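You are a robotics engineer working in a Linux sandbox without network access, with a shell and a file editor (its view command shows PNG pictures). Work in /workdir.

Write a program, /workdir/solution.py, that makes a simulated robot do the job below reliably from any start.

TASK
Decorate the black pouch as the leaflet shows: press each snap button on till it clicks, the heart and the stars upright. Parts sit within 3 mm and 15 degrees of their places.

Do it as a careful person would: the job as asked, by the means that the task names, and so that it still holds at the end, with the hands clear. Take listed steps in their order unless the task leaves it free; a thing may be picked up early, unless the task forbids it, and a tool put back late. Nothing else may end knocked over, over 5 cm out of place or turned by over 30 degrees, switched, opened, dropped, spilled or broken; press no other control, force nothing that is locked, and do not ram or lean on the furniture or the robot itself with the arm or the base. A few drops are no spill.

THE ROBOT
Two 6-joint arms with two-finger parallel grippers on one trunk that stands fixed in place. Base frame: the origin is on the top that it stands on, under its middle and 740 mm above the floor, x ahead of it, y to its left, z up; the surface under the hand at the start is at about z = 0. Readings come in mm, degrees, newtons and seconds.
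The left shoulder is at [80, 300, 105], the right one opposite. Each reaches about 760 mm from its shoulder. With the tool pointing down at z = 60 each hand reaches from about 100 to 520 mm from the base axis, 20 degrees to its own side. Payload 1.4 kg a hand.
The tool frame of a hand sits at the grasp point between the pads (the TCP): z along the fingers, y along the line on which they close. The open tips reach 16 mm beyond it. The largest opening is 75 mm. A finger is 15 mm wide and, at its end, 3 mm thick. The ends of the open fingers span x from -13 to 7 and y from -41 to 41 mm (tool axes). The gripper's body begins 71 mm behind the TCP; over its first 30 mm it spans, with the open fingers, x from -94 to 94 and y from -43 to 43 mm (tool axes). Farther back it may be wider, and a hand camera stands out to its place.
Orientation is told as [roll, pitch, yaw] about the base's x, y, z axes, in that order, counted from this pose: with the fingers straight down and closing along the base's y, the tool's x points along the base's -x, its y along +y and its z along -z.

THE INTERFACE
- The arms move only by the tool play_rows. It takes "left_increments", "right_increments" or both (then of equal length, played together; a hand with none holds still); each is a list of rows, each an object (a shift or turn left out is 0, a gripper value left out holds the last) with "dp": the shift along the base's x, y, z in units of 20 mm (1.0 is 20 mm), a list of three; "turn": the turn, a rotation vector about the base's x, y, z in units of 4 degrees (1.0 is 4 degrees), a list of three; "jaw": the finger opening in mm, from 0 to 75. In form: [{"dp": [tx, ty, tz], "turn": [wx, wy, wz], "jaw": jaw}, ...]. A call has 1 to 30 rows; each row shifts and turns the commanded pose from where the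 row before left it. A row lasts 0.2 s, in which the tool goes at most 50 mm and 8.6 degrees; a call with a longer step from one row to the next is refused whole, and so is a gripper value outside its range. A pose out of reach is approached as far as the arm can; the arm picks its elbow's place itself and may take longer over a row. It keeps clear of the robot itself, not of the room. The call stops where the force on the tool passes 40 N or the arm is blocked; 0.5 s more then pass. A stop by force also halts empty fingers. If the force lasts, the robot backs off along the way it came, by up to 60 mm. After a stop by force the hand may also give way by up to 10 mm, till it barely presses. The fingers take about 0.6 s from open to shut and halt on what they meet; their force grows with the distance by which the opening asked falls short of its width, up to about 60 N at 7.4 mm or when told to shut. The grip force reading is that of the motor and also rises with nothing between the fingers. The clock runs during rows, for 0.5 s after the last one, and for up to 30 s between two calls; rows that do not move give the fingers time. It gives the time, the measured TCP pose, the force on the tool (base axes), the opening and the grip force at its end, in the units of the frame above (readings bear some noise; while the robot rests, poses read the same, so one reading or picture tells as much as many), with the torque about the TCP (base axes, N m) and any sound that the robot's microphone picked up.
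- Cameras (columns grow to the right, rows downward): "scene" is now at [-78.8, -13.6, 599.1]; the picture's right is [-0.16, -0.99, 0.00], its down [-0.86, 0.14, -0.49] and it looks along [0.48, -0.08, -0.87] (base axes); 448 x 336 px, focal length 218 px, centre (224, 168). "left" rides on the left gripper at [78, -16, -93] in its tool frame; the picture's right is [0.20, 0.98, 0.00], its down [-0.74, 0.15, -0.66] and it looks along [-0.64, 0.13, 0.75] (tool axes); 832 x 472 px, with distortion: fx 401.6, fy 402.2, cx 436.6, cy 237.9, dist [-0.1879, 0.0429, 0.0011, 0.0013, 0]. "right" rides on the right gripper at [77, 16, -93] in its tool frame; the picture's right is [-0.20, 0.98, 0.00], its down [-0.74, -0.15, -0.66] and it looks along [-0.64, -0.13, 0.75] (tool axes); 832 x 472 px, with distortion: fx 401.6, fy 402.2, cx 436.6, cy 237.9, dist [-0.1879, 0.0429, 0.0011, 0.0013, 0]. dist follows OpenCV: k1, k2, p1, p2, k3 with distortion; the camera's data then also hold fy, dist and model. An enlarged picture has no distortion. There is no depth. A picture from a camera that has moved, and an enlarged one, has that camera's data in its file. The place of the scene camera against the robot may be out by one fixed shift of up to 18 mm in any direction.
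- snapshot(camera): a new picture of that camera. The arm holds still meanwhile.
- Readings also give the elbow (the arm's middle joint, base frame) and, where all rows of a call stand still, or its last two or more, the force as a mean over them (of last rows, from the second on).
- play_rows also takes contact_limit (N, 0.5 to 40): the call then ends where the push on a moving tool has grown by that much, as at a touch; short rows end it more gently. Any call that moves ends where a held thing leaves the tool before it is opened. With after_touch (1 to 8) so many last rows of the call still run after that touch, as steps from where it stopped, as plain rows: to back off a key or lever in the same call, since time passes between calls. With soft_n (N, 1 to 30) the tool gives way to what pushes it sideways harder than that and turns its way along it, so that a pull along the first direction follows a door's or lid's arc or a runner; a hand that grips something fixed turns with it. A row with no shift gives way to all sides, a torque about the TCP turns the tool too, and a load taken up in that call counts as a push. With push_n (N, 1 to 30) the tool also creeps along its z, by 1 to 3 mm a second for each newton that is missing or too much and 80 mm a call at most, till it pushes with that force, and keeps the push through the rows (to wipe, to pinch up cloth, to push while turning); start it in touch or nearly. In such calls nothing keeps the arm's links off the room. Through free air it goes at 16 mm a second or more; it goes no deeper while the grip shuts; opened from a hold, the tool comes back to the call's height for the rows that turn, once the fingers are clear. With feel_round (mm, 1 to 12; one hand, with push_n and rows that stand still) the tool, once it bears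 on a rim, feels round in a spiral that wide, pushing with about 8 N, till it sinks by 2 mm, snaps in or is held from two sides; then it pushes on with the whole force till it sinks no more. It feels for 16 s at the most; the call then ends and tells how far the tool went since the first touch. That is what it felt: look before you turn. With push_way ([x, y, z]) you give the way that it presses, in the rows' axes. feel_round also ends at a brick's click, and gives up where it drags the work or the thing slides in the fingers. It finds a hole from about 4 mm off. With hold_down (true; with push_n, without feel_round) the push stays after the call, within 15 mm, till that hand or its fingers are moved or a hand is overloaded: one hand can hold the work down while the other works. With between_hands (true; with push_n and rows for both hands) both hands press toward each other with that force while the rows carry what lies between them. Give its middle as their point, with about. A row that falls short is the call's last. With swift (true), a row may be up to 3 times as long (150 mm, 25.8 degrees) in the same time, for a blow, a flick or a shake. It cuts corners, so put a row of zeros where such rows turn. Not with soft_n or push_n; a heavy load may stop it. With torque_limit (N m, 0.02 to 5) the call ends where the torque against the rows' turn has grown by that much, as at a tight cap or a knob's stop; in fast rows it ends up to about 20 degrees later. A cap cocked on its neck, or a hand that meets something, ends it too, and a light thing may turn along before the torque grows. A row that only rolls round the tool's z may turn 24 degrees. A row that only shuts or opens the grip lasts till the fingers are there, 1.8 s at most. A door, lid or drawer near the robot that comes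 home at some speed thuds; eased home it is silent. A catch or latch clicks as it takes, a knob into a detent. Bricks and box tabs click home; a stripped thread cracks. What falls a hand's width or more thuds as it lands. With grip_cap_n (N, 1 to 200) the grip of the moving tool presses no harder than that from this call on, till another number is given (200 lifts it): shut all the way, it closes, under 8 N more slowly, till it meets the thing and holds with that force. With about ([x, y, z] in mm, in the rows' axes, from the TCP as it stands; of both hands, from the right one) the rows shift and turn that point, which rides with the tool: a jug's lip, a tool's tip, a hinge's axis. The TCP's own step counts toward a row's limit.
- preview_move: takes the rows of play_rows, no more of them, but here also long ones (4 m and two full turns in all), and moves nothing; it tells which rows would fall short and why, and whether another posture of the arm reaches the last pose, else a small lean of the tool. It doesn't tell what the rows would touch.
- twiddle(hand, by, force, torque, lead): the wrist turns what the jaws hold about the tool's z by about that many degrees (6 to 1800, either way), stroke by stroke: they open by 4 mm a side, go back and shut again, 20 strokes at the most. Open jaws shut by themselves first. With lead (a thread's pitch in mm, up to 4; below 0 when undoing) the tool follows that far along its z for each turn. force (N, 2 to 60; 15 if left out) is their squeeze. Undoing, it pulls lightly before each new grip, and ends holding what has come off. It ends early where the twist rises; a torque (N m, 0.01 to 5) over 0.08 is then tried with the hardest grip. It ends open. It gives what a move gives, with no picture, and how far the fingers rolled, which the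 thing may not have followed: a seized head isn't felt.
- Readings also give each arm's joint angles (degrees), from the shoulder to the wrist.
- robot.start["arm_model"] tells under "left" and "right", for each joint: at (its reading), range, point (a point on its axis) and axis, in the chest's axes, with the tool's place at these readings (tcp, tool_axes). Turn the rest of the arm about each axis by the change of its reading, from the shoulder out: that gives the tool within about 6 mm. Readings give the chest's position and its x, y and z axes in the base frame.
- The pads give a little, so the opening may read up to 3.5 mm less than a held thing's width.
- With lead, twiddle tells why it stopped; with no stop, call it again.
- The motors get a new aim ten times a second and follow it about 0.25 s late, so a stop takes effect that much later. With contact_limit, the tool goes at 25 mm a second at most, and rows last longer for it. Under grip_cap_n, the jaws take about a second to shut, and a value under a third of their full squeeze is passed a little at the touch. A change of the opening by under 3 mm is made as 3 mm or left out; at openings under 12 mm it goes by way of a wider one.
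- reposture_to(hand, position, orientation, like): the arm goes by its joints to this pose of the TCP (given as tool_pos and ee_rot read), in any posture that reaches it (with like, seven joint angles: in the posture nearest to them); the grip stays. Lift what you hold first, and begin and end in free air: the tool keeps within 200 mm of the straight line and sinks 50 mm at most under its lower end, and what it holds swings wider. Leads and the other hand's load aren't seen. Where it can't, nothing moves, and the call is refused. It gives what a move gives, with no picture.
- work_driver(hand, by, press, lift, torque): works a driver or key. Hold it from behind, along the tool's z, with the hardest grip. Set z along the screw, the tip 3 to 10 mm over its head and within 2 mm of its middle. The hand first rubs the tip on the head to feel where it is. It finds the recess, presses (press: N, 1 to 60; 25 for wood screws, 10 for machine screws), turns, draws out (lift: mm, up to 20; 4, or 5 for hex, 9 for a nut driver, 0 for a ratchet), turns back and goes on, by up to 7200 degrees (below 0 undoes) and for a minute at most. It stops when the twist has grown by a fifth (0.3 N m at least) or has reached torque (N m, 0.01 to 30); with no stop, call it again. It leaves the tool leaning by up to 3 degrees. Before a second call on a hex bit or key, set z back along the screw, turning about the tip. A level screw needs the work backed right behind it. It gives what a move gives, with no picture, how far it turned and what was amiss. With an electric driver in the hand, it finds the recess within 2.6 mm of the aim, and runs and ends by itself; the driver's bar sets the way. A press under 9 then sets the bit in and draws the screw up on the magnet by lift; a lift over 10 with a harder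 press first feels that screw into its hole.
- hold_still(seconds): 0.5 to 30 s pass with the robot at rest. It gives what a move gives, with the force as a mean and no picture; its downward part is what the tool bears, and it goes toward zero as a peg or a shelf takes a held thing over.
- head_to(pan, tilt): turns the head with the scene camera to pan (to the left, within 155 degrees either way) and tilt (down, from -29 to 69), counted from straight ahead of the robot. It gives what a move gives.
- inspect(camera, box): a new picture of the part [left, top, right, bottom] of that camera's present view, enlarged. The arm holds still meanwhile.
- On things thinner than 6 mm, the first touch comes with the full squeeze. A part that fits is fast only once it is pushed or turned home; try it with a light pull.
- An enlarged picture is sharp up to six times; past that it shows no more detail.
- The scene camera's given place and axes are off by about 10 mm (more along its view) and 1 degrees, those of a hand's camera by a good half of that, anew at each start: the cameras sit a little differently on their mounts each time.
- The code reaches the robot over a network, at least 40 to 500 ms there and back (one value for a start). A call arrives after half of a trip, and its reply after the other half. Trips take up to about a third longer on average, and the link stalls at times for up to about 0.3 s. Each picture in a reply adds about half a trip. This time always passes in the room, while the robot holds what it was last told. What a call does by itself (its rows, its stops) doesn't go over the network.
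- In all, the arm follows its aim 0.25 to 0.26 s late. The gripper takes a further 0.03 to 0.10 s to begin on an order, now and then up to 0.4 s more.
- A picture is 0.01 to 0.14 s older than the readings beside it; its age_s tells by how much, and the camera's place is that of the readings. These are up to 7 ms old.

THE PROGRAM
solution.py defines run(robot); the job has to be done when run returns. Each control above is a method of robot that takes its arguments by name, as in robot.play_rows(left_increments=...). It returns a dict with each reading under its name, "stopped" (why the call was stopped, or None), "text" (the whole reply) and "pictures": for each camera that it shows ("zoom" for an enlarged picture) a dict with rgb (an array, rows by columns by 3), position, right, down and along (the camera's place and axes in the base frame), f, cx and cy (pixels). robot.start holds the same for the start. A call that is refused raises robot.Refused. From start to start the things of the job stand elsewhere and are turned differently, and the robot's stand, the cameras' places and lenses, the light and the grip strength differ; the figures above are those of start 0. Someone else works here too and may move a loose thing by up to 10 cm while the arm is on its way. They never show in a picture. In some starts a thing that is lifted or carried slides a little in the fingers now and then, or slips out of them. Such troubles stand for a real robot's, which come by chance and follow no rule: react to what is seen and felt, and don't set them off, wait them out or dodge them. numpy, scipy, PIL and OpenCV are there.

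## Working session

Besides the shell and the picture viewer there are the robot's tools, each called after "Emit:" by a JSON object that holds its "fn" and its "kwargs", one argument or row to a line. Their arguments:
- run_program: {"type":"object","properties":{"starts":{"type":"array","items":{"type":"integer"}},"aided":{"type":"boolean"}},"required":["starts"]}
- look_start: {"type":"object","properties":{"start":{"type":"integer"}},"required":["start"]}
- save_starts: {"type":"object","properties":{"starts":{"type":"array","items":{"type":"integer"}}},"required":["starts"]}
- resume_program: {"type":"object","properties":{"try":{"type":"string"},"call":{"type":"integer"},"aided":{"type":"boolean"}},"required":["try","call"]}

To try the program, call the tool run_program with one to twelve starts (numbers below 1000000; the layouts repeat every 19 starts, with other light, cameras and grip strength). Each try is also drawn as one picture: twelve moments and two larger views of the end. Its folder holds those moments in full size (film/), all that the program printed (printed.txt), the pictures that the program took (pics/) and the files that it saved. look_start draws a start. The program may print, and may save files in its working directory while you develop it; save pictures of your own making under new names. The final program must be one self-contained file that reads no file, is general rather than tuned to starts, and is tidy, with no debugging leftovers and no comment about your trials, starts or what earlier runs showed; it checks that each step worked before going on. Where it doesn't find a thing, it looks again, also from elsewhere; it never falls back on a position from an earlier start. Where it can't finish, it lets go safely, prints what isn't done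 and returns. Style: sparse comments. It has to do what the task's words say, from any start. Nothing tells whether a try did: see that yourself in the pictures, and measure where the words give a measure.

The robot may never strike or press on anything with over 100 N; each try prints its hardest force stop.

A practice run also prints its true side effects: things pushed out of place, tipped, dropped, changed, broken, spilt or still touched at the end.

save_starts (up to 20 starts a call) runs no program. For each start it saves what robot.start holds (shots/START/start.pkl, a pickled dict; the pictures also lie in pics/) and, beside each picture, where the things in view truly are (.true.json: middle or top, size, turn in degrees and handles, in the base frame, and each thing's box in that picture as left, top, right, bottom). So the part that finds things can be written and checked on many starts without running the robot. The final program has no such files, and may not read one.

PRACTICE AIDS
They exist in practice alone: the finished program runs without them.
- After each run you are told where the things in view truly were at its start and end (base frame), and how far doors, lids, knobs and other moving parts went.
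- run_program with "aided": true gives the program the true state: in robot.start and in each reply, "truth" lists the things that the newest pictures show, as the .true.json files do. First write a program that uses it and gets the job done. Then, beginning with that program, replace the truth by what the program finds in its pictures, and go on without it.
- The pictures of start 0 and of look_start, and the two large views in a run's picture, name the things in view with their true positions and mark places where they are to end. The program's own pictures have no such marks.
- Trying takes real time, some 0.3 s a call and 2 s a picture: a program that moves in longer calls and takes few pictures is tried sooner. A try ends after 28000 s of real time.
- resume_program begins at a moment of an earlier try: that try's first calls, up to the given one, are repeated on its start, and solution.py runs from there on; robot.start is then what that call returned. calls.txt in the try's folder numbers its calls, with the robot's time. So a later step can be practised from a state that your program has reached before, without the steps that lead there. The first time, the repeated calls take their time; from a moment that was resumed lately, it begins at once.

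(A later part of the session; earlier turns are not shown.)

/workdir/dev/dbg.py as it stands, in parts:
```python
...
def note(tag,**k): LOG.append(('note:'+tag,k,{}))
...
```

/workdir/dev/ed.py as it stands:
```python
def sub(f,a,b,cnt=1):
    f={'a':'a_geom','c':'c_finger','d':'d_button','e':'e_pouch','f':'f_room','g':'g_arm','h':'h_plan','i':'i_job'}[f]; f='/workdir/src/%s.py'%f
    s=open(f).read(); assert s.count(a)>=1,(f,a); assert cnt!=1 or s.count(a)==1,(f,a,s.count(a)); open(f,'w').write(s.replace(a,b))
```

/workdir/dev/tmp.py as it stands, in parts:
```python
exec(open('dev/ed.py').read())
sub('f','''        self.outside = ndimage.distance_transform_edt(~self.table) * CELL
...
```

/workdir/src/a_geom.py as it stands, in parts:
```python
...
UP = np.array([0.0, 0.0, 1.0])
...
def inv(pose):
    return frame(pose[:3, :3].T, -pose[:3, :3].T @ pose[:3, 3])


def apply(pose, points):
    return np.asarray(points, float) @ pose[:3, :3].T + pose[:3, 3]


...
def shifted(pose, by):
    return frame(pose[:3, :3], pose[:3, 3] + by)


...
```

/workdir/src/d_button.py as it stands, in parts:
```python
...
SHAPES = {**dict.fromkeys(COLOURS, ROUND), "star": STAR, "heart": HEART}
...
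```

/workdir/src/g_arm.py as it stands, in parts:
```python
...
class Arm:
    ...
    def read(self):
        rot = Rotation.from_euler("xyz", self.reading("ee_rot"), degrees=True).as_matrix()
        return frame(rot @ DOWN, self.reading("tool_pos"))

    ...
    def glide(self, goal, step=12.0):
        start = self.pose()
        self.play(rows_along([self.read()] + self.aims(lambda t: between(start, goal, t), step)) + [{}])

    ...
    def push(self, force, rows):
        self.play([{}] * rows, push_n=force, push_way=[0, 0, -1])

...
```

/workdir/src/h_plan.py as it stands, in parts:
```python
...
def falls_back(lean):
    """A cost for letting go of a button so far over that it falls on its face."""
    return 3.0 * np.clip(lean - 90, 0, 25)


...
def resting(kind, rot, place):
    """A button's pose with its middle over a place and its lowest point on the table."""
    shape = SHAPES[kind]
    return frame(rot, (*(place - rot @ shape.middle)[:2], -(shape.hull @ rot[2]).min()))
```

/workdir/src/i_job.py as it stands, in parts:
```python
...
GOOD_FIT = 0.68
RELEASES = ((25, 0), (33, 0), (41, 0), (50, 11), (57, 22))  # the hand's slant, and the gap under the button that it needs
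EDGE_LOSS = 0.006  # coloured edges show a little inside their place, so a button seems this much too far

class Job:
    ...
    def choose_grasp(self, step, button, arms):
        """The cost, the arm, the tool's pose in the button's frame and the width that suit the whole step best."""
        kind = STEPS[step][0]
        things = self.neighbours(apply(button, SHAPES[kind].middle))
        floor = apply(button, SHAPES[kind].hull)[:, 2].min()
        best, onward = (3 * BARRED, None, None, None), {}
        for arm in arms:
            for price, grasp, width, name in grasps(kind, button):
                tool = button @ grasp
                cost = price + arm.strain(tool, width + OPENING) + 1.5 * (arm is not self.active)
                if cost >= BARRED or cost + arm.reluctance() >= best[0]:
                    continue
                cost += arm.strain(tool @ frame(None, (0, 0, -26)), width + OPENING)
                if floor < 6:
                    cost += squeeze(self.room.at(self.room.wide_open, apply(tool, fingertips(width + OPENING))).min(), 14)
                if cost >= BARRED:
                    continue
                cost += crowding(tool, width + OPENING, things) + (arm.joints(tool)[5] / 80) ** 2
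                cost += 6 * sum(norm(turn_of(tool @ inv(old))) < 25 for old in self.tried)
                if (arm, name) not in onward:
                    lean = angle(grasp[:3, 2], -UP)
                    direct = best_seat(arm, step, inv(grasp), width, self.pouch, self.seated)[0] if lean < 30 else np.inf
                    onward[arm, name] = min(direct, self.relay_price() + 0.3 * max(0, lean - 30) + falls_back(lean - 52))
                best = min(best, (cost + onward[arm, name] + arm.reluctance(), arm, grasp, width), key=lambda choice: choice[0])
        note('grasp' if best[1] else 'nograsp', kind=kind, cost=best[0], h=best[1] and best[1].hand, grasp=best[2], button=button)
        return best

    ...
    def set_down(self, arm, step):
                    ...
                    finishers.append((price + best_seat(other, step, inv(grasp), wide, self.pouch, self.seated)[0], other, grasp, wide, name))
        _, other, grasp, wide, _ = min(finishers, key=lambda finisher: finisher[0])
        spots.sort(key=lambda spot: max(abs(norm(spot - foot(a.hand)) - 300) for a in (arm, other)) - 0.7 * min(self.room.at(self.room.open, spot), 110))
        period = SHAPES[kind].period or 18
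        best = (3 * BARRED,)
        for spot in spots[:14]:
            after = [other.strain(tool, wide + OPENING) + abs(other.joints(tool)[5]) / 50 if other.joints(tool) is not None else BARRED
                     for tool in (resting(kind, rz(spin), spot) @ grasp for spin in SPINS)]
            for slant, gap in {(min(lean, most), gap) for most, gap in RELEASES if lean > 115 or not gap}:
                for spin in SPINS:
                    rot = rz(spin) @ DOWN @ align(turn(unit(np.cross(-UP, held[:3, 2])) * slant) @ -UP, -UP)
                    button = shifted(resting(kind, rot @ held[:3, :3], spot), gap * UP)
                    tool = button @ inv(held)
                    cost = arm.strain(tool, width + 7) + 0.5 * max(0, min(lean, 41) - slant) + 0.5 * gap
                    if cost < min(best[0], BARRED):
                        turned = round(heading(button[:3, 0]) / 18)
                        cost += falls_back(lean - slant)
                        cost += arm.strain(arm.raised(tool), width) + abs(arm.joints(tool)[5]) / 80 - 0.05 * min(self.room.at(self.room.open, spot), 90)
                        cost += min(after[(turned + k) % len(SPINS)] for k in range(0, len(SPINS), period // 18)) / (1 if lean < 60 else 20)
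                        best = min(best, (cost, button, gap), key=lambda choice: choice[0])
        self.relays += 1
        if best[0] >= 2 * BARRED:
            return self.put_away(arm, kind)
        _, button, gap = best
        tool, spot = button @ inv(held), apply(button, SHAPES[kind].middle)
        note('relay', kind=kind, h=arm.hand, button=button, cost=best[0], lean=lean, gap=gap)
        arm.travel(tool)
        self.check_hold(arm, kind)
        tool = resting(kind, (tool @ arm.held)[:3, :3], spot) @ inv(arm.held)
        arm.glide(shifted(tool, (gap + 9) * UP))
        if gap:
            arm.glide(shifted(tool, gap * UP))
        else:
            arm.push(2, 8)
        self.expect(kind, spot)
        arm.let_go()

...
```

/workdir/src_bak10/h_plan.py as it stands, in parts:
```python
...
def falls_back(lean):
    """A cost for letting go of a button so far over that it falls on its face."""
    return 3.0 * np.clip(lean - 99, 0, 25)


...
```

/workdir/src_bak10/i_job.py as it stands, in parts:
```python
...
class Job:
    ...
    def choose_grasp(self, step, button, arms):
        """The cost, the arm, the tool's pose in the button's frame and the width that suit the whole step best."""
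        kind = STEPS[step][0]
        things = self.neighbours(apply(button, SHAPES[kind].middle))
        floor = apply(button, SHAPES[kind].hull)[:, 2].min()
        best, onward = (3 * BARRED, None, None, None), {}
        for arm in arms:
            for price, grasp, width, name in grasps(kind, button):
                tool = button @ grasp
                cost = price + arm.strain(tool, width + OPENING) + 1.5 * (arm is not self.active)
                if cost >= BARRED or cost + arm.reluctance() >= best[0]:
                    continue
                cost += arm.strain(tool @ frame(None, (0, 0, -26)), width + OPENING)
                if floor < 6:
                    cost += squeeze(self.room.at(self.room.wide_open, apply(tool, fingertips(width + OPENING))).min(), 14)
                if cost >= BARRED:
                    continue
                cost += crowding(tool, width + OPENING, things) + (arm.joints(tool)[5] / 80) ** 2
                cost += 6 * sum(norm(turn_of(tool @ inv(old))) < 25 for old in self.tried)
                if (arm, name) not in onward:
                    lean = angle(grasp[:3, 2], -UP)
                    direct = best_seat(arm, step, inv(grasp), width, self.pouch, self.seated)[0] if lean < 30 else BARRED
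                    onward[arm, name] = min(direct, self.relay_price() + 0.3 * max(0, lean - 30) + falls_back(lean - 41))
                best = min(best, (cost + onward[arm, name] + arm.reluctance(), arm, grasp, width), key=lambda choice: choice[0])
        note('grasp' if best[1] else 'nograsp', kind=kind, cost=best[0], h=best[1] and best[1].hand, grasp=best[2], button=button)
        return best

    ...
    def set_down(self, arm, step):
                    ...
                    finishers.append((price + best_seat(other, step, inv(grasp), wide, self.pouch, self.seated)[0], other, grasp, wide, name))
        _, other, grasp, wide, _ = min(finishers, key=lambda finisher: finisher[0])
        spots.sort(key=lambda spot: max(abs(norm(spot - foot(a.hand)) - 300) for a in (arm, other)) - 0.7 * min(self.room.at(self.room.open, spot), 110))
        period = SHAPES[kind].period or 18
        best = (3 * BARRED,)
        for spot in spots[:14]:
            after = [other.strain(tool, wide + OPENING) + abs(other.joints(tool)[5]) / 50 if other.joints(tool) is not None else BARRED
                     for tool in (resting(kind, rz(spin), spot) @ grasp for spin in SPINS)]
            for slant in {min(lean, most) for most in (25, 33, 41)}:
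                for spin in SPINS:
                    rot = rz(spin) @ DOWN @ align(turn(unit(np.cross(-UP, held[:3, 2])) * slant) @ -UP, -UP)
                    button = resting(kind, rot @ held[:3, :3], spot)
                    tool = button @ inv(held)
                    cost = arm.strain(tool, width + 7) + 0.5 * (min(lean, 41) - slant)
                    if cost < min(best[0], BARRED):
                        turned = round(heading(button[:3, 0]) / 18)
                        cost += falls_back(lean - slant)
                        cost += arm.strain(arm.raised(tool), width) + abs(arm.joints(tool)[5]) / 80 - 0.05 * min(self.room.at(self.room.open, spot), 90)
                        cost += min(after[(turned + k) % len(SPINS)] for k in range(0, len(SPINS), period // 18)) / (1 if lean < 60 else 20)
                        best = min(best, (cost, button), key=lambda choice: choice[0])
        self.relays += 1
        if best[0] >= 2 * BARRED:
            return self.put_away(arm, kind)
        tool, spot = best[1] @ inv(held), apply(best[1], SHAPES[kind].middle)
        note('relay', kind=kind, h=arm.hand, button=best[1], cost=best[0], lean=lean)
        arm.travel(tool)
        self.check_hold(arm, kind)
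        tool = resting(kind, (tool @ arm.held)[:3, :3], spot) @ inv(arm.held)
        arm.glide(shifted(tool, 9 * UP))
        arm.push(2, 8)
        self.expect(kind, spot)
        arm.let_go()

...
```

```bash
cd /workdir; cp -r src src_bak11_gap; cat > /tmp/p.py <<'EOF'
exec(open('dev/ed.py').read())
sub('i',"RELEASES = ((25, 0), (33, 0), (41, 0), (50, 11), (57, 22))  # the hand's slant, and the gap under the button that it needs\n","")
sub('i',"falls_back(lean - 52)","falls_back(lean - 41)")
sub('h',"np.clip(lean - 90, 0, 25)","np.clip(lean - 99, 0, 25)")
sub('i',"for slant, gap in {(min(lean, most), gap) for most, gap in RELEASES if lean > 115 or not gap}:","for slant in {min(lean, most) for most in (25, 33, 41)}:")
sub('i',"button = shifted(resting(kind, rot @ held[:3, :3], spot), gap * UP)","button = resting(kind, rot @ held[:3, :3], spot)")
sub('i',"0.5 * max(0, min(lean, 41) - slant) + 0.5 * gap","0.5 * (min(lean, 41) - slant)")
sub('i',"(cost, button, gap), key","(cost, button), key")
sub('i',"""        _, button, gap = best
        tool, spot = button @ inv(held), apply(button, SHAPES[kind].middle)
        note('relay', kind=kind, h=arm.hand, button=button, cost=best[0], lean=lean, gap=gap)
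""","""        tool, spot = best[1] @ inv(held), apply(best[1], SHAPES[kind].middle)
        note('relay', kind=kind, h=arm.hand, button=best[1], cost=best[0], lean=lean)
""")
sub('i',"""        arm.glide(shifted(tool, (gap + 9) * UP))
        if gap:
            arm.glide(shifted(tool, gap * UP))
        else:
            arm.push(2, 8)
""","""        arm.glide(shifted(tool, 9 * UP))
        arm.push(2, 8)
""")
EOF
python /tmp/p.py; diff src/i_job.py src_bak10/i_job.py; cat src/a_geom.py | sed -n 1,260p
```

```text
398c398
<                     direct = best_seat(arm, step, inv(grasp), width, self.pouch, self.seated)[0] if lean < 30 else np.inf
---
>                     direct = best_seat(arm, step, inv(grasp), width, self.pouch, self.seated)[0] if lean < 30 else BARRED
"""Press the ten snap buttons on to the pouch, in the leaflet's order."""
from collections import namedtuple
from contextlib import suppress
from itertools import product

import cv2
import numpy as np
from scipy import ndimage
from scipy.optimize import least_squares
from scipy.spatial.transform import Rotation

UP = np.array([0.0, 0.0, 1.0])
SIDE = {"left": 1, "right": -1}


# ---------------------------------------------------------------- poses (4 x 4, mm and degrees)

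def frame(rot=None, pos=(0, 0, 0)):
    pose = np.eye(4)
    if rot is not None:
        pose[:3, :3] = rot
    pose[:3, 3] = pos
    return pose


def turn(vector):
    return Rotation.from_rotvec(np.asarray(vector, float), degrees=True).as_matrix()


def turn_of(rot):
    return Rotation.from_matrix(rot[:3, :3]).as_rotvec(degrees=True)


def rx(a):
    c, s = np.cos(np.radians(a)), np.sin(np.radians(a))
    return np.array([[1, 0, 0], [0, c, -s], [0, s, c]])


def ry(a):
    c, s = np.cos(np.radians(a)), np.sin(np.radians(a))
    return np.array([[c, 0, s], [0, 1, 0], [-s, 0, c]])


def rz(a):
    c, s = np.cos(np.radians(a)), np.sin(np.radians(a))
    return np.array([[c, -s, 0], [s, c, 0], [0, 0, 1]])


def inv(pose):
    return frame(pose[:3, :3].T, -pose[:3, :3].T @ pose[:3, 3])


def apply(pose, points):
    return np.asarray(points, float) @ pose[:3, :3].T + pose[:3, 3]


def nudge(x):
    return frame(turn(x[3:6]), x[:3])


def twist(pose):
    return np.r_[pose[:3, 3], turn_of(pose)]


def shifted(pose, by):
    return frame(pose[:3, :3], pose[:3, 3] + by)


def wrap(a, period=360.0):
    return (a + period / 2) % period - period / 2


def heading(v):
    return np.degrees(np.arctan2(v[1], v[0]))


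def norm(v):
    return np.linalg.norm(v, axis=-1)


def unit(v):
    return v / np.maximum(norm(v), 1e-9)[..., None]


def angle(a, b):
    return np.degrees(np.arccos(np.clip(unit(a) @ unit(b), -1, 1)))


def align(a, b):
    """The shortest turn that takes direction a to b."""
    return turn(unit(np.cross(a, b)) * angle(a, b))


def circle(n):
    a = np.arange(n) * 2 * np.pi / n
    return np.c_[np.cos(a), np.sin(a), np.zeros(n)]


# ---------------------------------------------------------------- arm kinematics

DOWN = np.diag([-1.0, 1.0, -1.0])
UPPER, FORE, BEND, WRIST = 264.0, 252.3, 13.77, 74.0
TCP = np.array([44.0, 0.0, 166.3])


def foot(hand):
    return np.array([60.0, 300.0 * SIDE[hand], 0.0])


def links(hand, q):
    """Shoulder, elbow, wrist, hand root and tool pose; q is azimuth, three pitches, sway and roll."""
    plane = rz(q[0])
    shoulder = foot(hand) + plane @ [20.0, 0, 105.0]
    elbow = shoulder + UPPER * plane @ ry(q[1])[:, 2]
    wrist = elbow + FORE * plane @ ry(q[1] + q[2] - BEND)[:, 2]
    root = wrist + WRIST * plane @ ry(q[1] + q[2] + q[3])[:, 2]
    rot = plane @ ry(q[1] + q[2] + q[3] - 180) @ rx(q[4]) @ rz(q[5]) @ DOWN
    return shoulder, elbow, wrist, root, frame(rot, root + rot @ TCP)


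def tool_at(hand, q):
    return links(hand, q)[4]


def joints_for(hand, pose):
    """Joint angles for a tool pose, or None beyond the arm's length."""
    root = pose[:3, 3] - pose[:3, :3] @ TCP - foot(hand)
    azimuth = heading(root)
    m = rz(-azimuth) @ pose[:3, :3] @ DOWN
    pitch = np.degrees(np.arctan2(m[0, 2], m[2, 2]))
    sway = np.degrees(np.arcsin(np.clip(-m[1, 2], -1, 1)))
    roll = np.degrees(np.arctan2(m[1, 0], m[1, 1]))
    out, _, high = rz(-azimuth) @ root + WRIST * ry(pitch)[:, 2] - [20.0, 0, 105.0]
    span = np.hypot(out, high)
    if not 60 < span < UPPER + FORE - 2:
        return None
    inner = np.degrees(np.arccos((UPPER ** 2 + span ** 2 - FORE ** 2) / (2 * UPPER * span)))
    fold = np.degrees(np.arccos((span ** 2 - UPPER ** 2 - FORE ** 2) / (2 * UPPER * FORE)))
    shoulder, elbow = np.degrees(np.arctan2(out, high)) - inner, fold + BEND
    return np.array([azimuth, shoulder, elbow, pitch + 180 - shoulder - elbow, sway, roll])


# ---------------------------------------------------------------- pictures

class View:
    """A picture; pose is the camera's, as read."""

    def __init__(self, pic):
        self.rgb = np.asarray(pic["rgb"], np.float32)
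        self.grey = self.rgb.mean(2)
        axes = np.c_[pic["right"], pic["down"], pic["along"]]
        self.pose = frame(Rotation.from_matrix(axes).as_matrix(), pic["position"])
        self.f = np.array([pic["f"], pic.get("fy", pic["f"])], float)
        self.centre = np.array([pic["cx"], pic["cy"]], float) - 0.5
        self.dist = np.asarray(pic.get("dist", np.zeros(5)), float)
        self.size = np.array(self.grey.shape[::-1])

    def bend(self, x, y):
        k1, k2, p1, p2, k3 = self.dist
        r2 = x * x + y * y
        gain = 1 + r2 * (k1 + r2 * (k2 + r2 * k3))
        return np.stack([x * gain + 2 * p1 * x * y + p2 * (r2 + 2 * x * x),
                         y * gain + 2 * p2 * x * y + p1 * (r2 + 2 * y * y)], -1)

    def project(self, points):
        """Pixels of points given in the camera's frame."""
        depth = np.maximum(points[..., 2], 1.0)
        return self.bend(points[..., 0] / depth, points[..., 1] / depth) * self.f + self.centre

    def rays(self, pixels):
        goal = (np.asarray(pixels, float) - self.centre) / self.f
        xy = goal.copy()
        for _ in range(25 if self.dist.any() else 0):
            xy += goal - self.bend(xy[..., 0], xy[..., 1])
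        return np.concatenate([xy, np.ones_like(xy[..., :1])], -1)

    def shows(self, pixels, margin=2):
        return ((pixels >= margin) & (pixels <= self.size - 1 - margin)).all(-1)

    def sample(self, image, pixels):
        at = np.clip(pixels, -9, 9999).astype(np.float32)
        return cv2.remap(image, at[..., 0], at[..., 1], cv2.INTER_LINEAR, borderMode=cv2.BORDER_REPLICATE)


def on_plane(camera, rays, height):
    """Where rays of a camera meet the plane z = height of the frame that its pose is given in."""
    way = rays @ camera[:3, :3].T
    return camera[:3, 3] + way * ((height - camera[2, 3]) / np.minimum(way[..., 2:], -1e-6))


def grid(middle, half, step, height):
    x = np.arange(-half[0], half[0] + step / 2, step) + middle[0]
    y = np.arange(-half[1], half[1] + step / 2, step) + middle[1]
    xx, yy = np.meshgrid(x, y)
    return np.dstack([xx, yy, np.full_like(xx, height)])


def peaks(profiles):
    """Place (in samples, between them too) and height of each row's maximum."""
    rows = np.arange(len(profiles))
    best = profiles.argmax(1)
    at = np.clip(best, 1, profiles.shape[1] - 2)
    a, b, c = (profiles[rows, at + k] for k in (-1, 0, 1))
    place = at + np.clip(0.5 * (a - c) / np.minimum(a - 2 * b + c, -1e-6), -1, 1)
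    return place, np.where(best == at, b, 0)


def settle(misses, x, spread, sigma, rounds=5):
    """Robust least squares, with x held to zero within spread."""
    spread = np.asarray(spread, float)
    for _ in range(rounds):
        miss = misses(x)
        slope = np.array([misses(x + d) - miss for d in np.eye(len(x)) * 1e-3]).T * 1e3
        w = 1 / np.hypot(sigma, miss / 1.5)
        x = x - np.linalg.lstsq(np.r_[slope * w[:, None], np.diag(1 / spread)], np.r_[miss * w, x / spread], rcond=None)[0]
    return x


def find_edges(view, image, pose, points, normals, reach, least):
    """Where the image falls most steeply along each outline normal, within reach (mm)."""
    local = apply(pose, points)
    scale = view.f[0] / local[:, 2].mean()
    step = max(0.5, reach * scale / 20)
    gap = max(2, int(round(0.25 * scale / step)))
    across = np.arange(-int(reach * scale / step) - gap - 1, int(reach * scale / step) + gap + 2) * step
    middle = view.project(local)
    pixels = middle[:, None] + across[:, None] * normals[:, None]
    profile = ndimage.gaussian_filter1d(view.sample(image, pixels), gap / 2, axis=1, mode="nearest")
    fall = profile[:, :-2 * gap] - profile[:, 2 * gap:]
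    place, height = peaks(fall * (1 - 0.3 * (across[gap:-gap] / across[-gap - 1]) ** 2))
    found = middle + (across[gap] + place * step)[:, None] * normals
    return found, (height > least) & view.shows(found), scale


def fit_outline(view, image, pose, outline, reaches, spread, least, prior=None):
    """Move a thing (posed in the camera's frame) till its outline lies on edges. Gives the share that does."""
    prior = pose if prior is None else prior
    for reach in reaches:
        points, normals = outline(pose)
        if len(points) < 12:
            return pose, 0.0
        found, seen, scale = find_edges(view, image, pose, points, normals, reach, least)
        if seen.sum() < 10:
            return pose, 0.0

        def misses(x):
            return ((view.project(apply(prior @ nudge(x), points[seen])) - found[seen]) * normals[seen]).sum(1) / scale

        x = settle(misses, twist(inv(prior) @ pose), spread, 0.2 * reach, 3)
        pose = prior @ nudge(x)
    return pose, (np.abs(misses(x)) < max(0.25, 0.8 / scale)).sum() / len(points)


def picture_normals(view, pose, points, along, outward):
    here = view.project(apply(pose, points))
    way = unit(view.project(apply(pose, points + 0.1 * along)) - here)
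    normals = np.c_[way[:, 1], -way[:, 0]]
    out = view.project(apply(pose, points + 0.1 * outward)) - here
    return normals * np.where((normals * out).sum(1) < 0, -1, 1)[:, None]
```

```bash
cd /workdir; cat src/g_arm.py
```

```text
# ---------------------------------------------------------------- an arm with its camera

TRAVEL = 64.0
BARRED = 100.0


class Setback(Exception):
    """A step didn't go as it should; it may be tried again."""


TROUBLES = (Setback, ValueError, cv2.error)


def stance_of(hand, q):
    """Azimuth and radius of the hand's root, height of the TCP, pitch, sway and roll."""
    *_, root, tool = links(hand, q)
    return np.array([q[0], norm((root - foot(hand))[:2]), tool[2, 3], q[1:4].sum() - 180, q[4], q[5]])


def stance_pose(hand, stance):
    azimuth, radius, height, pitch, sway, roll = stance
    rot = rz(azimuth) @ ry(pitch) @ rx(sway) @ rz(roll) @ DOWN
    place = foot(hand) + rz(azimuth)[:, 0] * radius + rot @ TCP
    return frame(rot, (*place[:2], height))


def detours(a, b):
    """Ways from one stance to another, the plainest first."""
    yield [a, b]
    height = max(a[2], b[2], TRAVEL)
    for radius in (260, 220, 300, 190):
        for ease in (1, 0):
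            drawn = [np.array([s[0], radius, height, 0, 0, s[5] * ease]) for s in (a, b)]
            yield [a, (drawn[0] + drawn[1]) / 2, b]
            yield [a, *drawn, b]
    chance = np.random.default_rng(0)
    for _ in range(200):
        aside = chance.normal(0, [22, 50, 15, 8, 4, 20])
        aside[2] = abs(aside[2])
        yield [a, a + aside, b + aside, b]
        yield [a, (a + b) / 2 + aside, b]


def stances_along(stances):
    for a, b in zip(stances, stances[1:]):
        yield from np.linspace(a, b, 4 + int((np.abs(b - a) / [3, 15, 15, 6, 6, 10]).max()))


def between(a, b, t):
    return frame(turn(t * turn_of(b @ inv(a))) @ a[:3, :3], a[:3, 3] + t * (b[:3, 3] - a[:3, 3]))


def rows_along(poses):
    return [{"dp": ((b[:3, 3] - a[:3, 3]) / 20).tolist(), "turn": (turn_of(b @ inv(a)) / 4).tolist()}
            for a, b in zip(poses, poses[1:])]


def squeeze(room, ample, most=10):
    """A cost that grows as some room shrinks from ample to none."""
    return BARRED - room if room < 0 else most * max(0.0, 1 - room / ample) ** 2


class Link:
    """The robot and its latest readings."""

    def __init__(self, robot):
        self.robot, self.state = robot, robot.start
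        self.snaps, self.popped = 0, False

    def call(self, control, **arguments):
        try:
            self.state = getattr(self.robot, control)(**arguments)
        except self.robot.Refused as refusal:
            raise Setback(f"a move was refused: {refusal}") from None
        # A stud snaps as it goes home, and pops if it comes out again.
        heard = str(self.state.get("heard"))
        net = heard.count("snap") - heard.count("pop")
        self.snaps, self.popped = self.snaps + net, net < 0 or (self.popped and net == 0)
        return self.state

    def picture(self, camera, box=None):
        if box is None:
            return View(self.robot.snapshot(camera=camera)["pictures"][camera])
        return View(self.robot.inspect(camera=camera, box=[int(v) for v in box])["pictures"]["zoom"])


class Arm:
    """Poses are true ones unless named read; the errors of the readings are learnt from what the camera sees."""

    def __init__(self, link, room, hand):
        self.link, self.room, self.hand = link, room, hand
        self.errors = np.zeros(8)
        self.sights = []
        self.lens = View(link.robot.start["pictures"][hand])
        self.eye = self.eye_read = inv(self.read()) @ self.lens.pose
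        self.balance = np.ones(3)
        self.home = self.neighbour = None
        self.balks, self.setbacks = [], 0
        self.held = self.width = None
        self.surety = 0.0

    def reading(self, name):
        return self.link.state[f"{self.hand}_{name}"]

    def gap(self):
        return self.reading("finger_gap")

    def read(self):
        rot = Rotation.from_euler("xyz", self.reading("ee_rot"), degrees=True).as_matrix()
        return frame(rot @ DOWN, self.reading("tool_pos"))

    def true(self, q, errors=None):
        errors = self.errors if errors is None else errors
        return shifted(tool_at(self.hand, q + errors[:6]), (*errors[6:], 0))

    def joints(self, pose):
        """What the joints read when the tool is truly at a pose."""
        q = joints_for(self.hand, shifted(pose, (*-self.errors[6:], 0)))
        return None if q is None else q - self.errors[:6]

    def joints_now(self):
        azimuth, shoulder, _, elbow, wrist, sway, roll = self.reading("joint angles")
        q, side = joints_for(self.hand, self.read()), SIDE[self.hand]
        return np.array([-side * azimuth, shoulder, elbow, wrist, side * (sway - 90), side * roll]) if q is None else q

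    def pose(self):
        return self.true(self.joints_now())

    def camera(self):
        return self.pose() @ self.eye

    def learn(self, thing, key, flat=False, place=None):
        """Note a thing's pose in the camera's frame: its origin is at the table's height, and it lies
        where it lay at other sights with that key, near the place where the scene camera saw it."""
        self.sights = self.sights[:4] + self.sights[4:][-30:] + [(self.joints_now(), self.eye @ thing, key, flat, place)]

        def misses(errors):
            out, last = [], {}
            for q, held, key, flat, place in self.sights:
                pose = self.true(q, errors) @ held
                before, last[key] = last.get(key, pose), pose
                out += [pose[2, 3] * (1 if flat else 0.6), *(pose - before)[:2, 3]]
                if flat:
                    out += [*(pose[:2, 2] * 130), (pose[:3, 0] @ before[:3, 1]) * 130]
                if place is not None:
                    out += [*(pose[:2, 3] - place[:2]) * 0.25]
            return np.array(out)

        self.errors = settle(misses, self.errors, [1.5, 2, 2, 2, 2, 2, 12, 12], 1.2, 4)

    # ---- where it can go

    def strain(self, pose, gap=40.0):
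        """How ill a pose suits the arm; BARRED or more if it can't or mustn't go there."""
        q = self.joints(pose)
        if q is None:
            return 3 * BARRED
        low, high = JOINT_RANGE[self.hand].T
        cost = squeeze(np.minimum(q - low, high - q).min() - 2, 6) + squeeze(q[2] - 30, 35) + squeeze(q[1] + 42, 8)
        if cost >= BARRED:
            return cost
        centres, radii = bulk(self.hand, q + self.errors[:6], gap)
        centres[:, :2] += self.errors[6:]
        heights, cluttered = (centres[:, 2] - radii)[:-4], (self.room.at(self.room.open, centres) < radii)[:-4]
        beside = norm(centres[:, None] - self.neighbour[0]) - self.neighbour[1]
        astray = (self.room.at(self.room.outside, centres) + radii)[norm((centres - foot(self.hand))[:, :2]) > 370]
        margin = max([-4.0] + [needed for balk, needed in self.balks if np.abs(q - balk).max() < 14])
        return (cost + squeeze(self_clearance(self.hand, q) - margin, 29, 48) + squeeze(self.room.clearance(centres, radii) - 4, 30)
                + squeeze(heights.min() - 3, 20) + squeeze(heights[cluttered].min(initial=99) - 17, 31, 38)
                + squeeze((beside.min(1) - radii).min() - 25, 40) + squeeze(90 - astray.max(initial=0), 40))

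    def reluctance(self):
        """A cost for an arm that keeps failing at the present step."""
        return 12.0 * max(0, self.setbacks - 1)

    def stance(self, pose):
        q = self.joints(pose)
        if q is None:
            raise Setback("a pose is out of reach")
        return stance_of(self.hand, q + self.errors[:6])

    def standing(self, stance):
        return shifted(stance_pose(self.hand, stance), (*self.errors[6:], 0))

    def raised(self, pose, height=TRAVEL):
        """A pose at least that high over the given one, drawn in or leant where the arm needs it."""
        if pose[2, 3] >= height:
            return pose
        out = unit((pose[:3, 3] - foot(self.hand)) * [1, 1, 0])
        choices = [(abs(inward) / 15 + abs(lean) / 4, frame(turn(lean * np.cross(out, UP)) @ pose[:3, :3], (*(pose[:2, 3] - inward * out[:2]), height)))
                   for inward in (0, 15, 30, -15) for lean in (0, 6, 12, -6)]
        if self.strain(choices[0][1]) < 3:
            return choices[0][1]
        return min(choices, key=lambda choice: choice[0] + self.strain(choice[1]))[1]

    def route(self, goal):
        """The stances by which the hand gets to a goal, and the worst strain on the way beyond that of its ends."""
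        ends = max(self.strain(self.pose(), self.gap()), self.strain(goal, self.gap()))
        best = np.inf, None
        for count, stances in enumerate(detours(self.stance(self.pose()), self.stance(goal))):
            worst = 0.0
            for stance in stances_along(stances):
                worst = max(worst, self.strain(self.standing(stance), self.gap()))
                if worst >= best[0] - 1:
                    break
            else:
                best = worst, stances
            if best[0] < ends + 3 or (count > 15 and best[0] < BARRED / 4):
                break
        return best[1], best[0] if best[0] > ends + 3 else 0.0

    # ---- moving

    def play(self, rows, **options):
        for k in range(0, len(rows), 30):
            snaps = self.link.snaps
            reply = self.link.call("play_rows", **{f"{self.hand}_increments": rows[k:k + 30]}, **options)
            if self.link.snaps > snaps and self.width and not options:
                raise Setback("the held button snapped in before or after the push")
            if reply["stopped"]:
                raise Setback(f"the {self.hand} arm stopped: {reply['stopped']}")
            if "out of reach" in reply["text"]:
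                q = self.joints_now()
                self.balks.append((q, min(self_clearance(self.hand, q) + 3, 20)))
                raise Setback(f"the {self.hand} arm fell short of a pose")

    def aims(self, path, step):
        """Read poses along path(t), t from 0 to 1, about step mm apart, easing in and out."""
        marks = [path(t) for t in np.linspace(0, 1, 13)]
        size = max(max(norm(b[:3, 3] - a[:3, 3]) / step, norm(turn_of(b @ inv(a))) / 7) for a, b in zip(marks, marks[1:]))
        count = max(1, int(np.ceil(12 * size)))
        weights = np.r_[0.4, np.ones(count), 0.4] if count > 2 else np.ones(count)
        joints = [self.joints(path(t)) for t in np.cumsum(weights) / weights.sum()]
        if any(q is None for q in joints):
            raise Setback("a pose is out of reach")
        return [tool_at(self.hand, q) for q in joints]

    def glide(self, goal, step=12.0):
        start = self.pose()
        self.play(rows_along([self.read()] + self.aims(lambda t: between(start, goal, t), step)) + [{}])

    def climb(self, goal):
        """Go up to a pose, anew while the hand stays well below it, as it does after a push."""
        for _ in range(4):
            self.glide(goal)
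            if self.pose()[2, 3] > goal[2, 3] - 7:
                return

    def rise(self):
        if self.pose()[2, 3] < TRAVEL - 6:
            self.climb(self.raised(self.pose()))

    def travel(self, goal, jaw=None):
        """Go over everything on the table to a goal, or to the travelling height above it."""
        self.rise()
        stances, worst = self.route(self.raised(goal))
        if worst >= BARRED:
            raise Setback(f"there is no clear way for the {self.hand} arm")
        poses = [self.read()]
        for a, b in zip(stances, stances[1:]):
            poses += self.aims(lambda t: self.standing(a + t * (b - a)), 32.0)
        rows = rows_along(poses) + [{}]
        if jaw is not None:
            rows[0]["jaw"] = float(jaw)
        self.play(rows)

    def reach(self, goal, near, tries=3):
        """Come at a pose along the fingers, with the same run-up each time, so that the joints' slack is the same.
        near is for each of the tool's axes. Gives the pose at which the hand has met something, or None."""
        shorts = [0.0]
        for k in range(tries):
            start = self.pose()
            aim = goal if k == 0 else between(start, goal, 0.8)
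            behind = aim @ frame(None, (0, 0, -9))
            poses = self.aims(lambda t: between(start, behind, t), 12.0) + self.aims(lambda t: between(behind, aim, t), 4.0)
            self.play(rows_along([self.read()] + poses) + [{}])
            end = self.pose()
            miss = (inv(end) @ goal)[:3, 3]
            stalled = k > 0 and sum(shorts) + miss[2] > 9 and miss[2] > 0.6 * shorts[-1]
            shorts.append(miss[2])
            if miss[2] > 1 and (self.reading("wrist_force")[2] > 6 or stalled):
                self.glide(end @ frame(None, (0, 0, -sum(shorts))))
                return end
            if (np.abs(miss) < near).all():
                break
        return None

    def creep(self, base, height, near, tries=12):
        """Come down to a height over a pose, each joint from the same side every time, so that its slack is
        the same; near is for the tool's x, since trim can see to its y."""
        goal = shifted(base, height * UP)
        low, high, q = self.joints(base), self.joints(shifted(base, 8 * UP)), self.joints(goal)
        if low is None or high is None or q is None:
            raise Setback("a pose is out of reach")
        back = np.sign(high - low) * np.clip(np.abs(high - low), 0.9, 3.0)
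        back[[0, 4, 5]] = 0.7, -1.2, 1.5
        for k in range(tries):
            start, now = self.pose(), self.joints_now()
            aim = now + (q - now) * (0.7 if k > 1 else 1)
            lead = self.aims(lambda t: between(start, self.true(aim + back), t), 12.0)
            self.play(rows_along([self.read()] + lead + [tool_at(self.hand, aim + t * back) for t in (1, 0.5, 0.15, 0)]) + [{}])
            miss = np.abs((inv(self.pose()) @ goal)[:3, 3])
            if (miss < np.array([near * (1 + k / 8), 1.5, 1.2 + near])).all():
                return

    def trim(self, sideways, near=0.12):
        """Shift the fingers along their closing line by the roll alone, which has little slack."""
        goal = self.joints_now()[5] + np.degrees(-sideways / TCP[0])
        for _ in range(5):
            q = self.joints_now()
            if abs(goal - q[5]) < np.degrees(near / TCP[0]):
                return
            self.play(rows_along([tool_at(self.hand, q), tool_at(self.hand, np.r_[q[:5], goal])]))

    def jaw(self, opening):
        self.play([{"jaw": float(opening)}, {}])

    def push(self, force, rows):
        self.play([{}] * rows, push_n=force, push_way=[0, 0, -1])

    def ease(self):
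        """Take the load off after a push, which leaves a soft arm's command far below the hand."""
        for _ in range(5):
            force, height = self.reading("wrist_force")[2], self.pose()[2, 3]
            if force < 3:
                return
            self.play([{"dp": [0, 0, min(force, 6) / 15]}, {}])
            if self.pose()[2, 3] > height + 1.5:
                return

    def back_off(self):
        """Go straight back from what lies between the fingers."""
        goal = self.pose() @ frame(None, (0, 0, -20))
        self.climb(min(goal, shifted(self.pose(), 20 * UP), key=lambda pose: self.strain(pose, self.gap()) >= BARRED))

    def let_go(self):
        """Open before easing off, since pads that still grip can draw a stud out."""
        self.jaw(max(self.width, self.gap()) + 7)
        self.held = self.width = None
        self.ease()
        self.back_off()

    # ---- seeing

    def look(self):
        return self.link.picture(self.hand)

    def zoom(self, point, half):
        """An enlarged picture round a point in the camera's frame, half mm high to each side."""
        lens = self.lens
        size = np.array([lens.size[0] / lens.size[1], 1]) * max(half * lens.f[0] / point[2], lens.size[1] / 12)
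        size *= min(1, (lens.size[1] - 2) / 2 / size[1])
        middle = np.clip(lens.project(point), size, lens.size - size)
        return self.link.picture(self.hand, np.r_[middle - size, middle + size])
```

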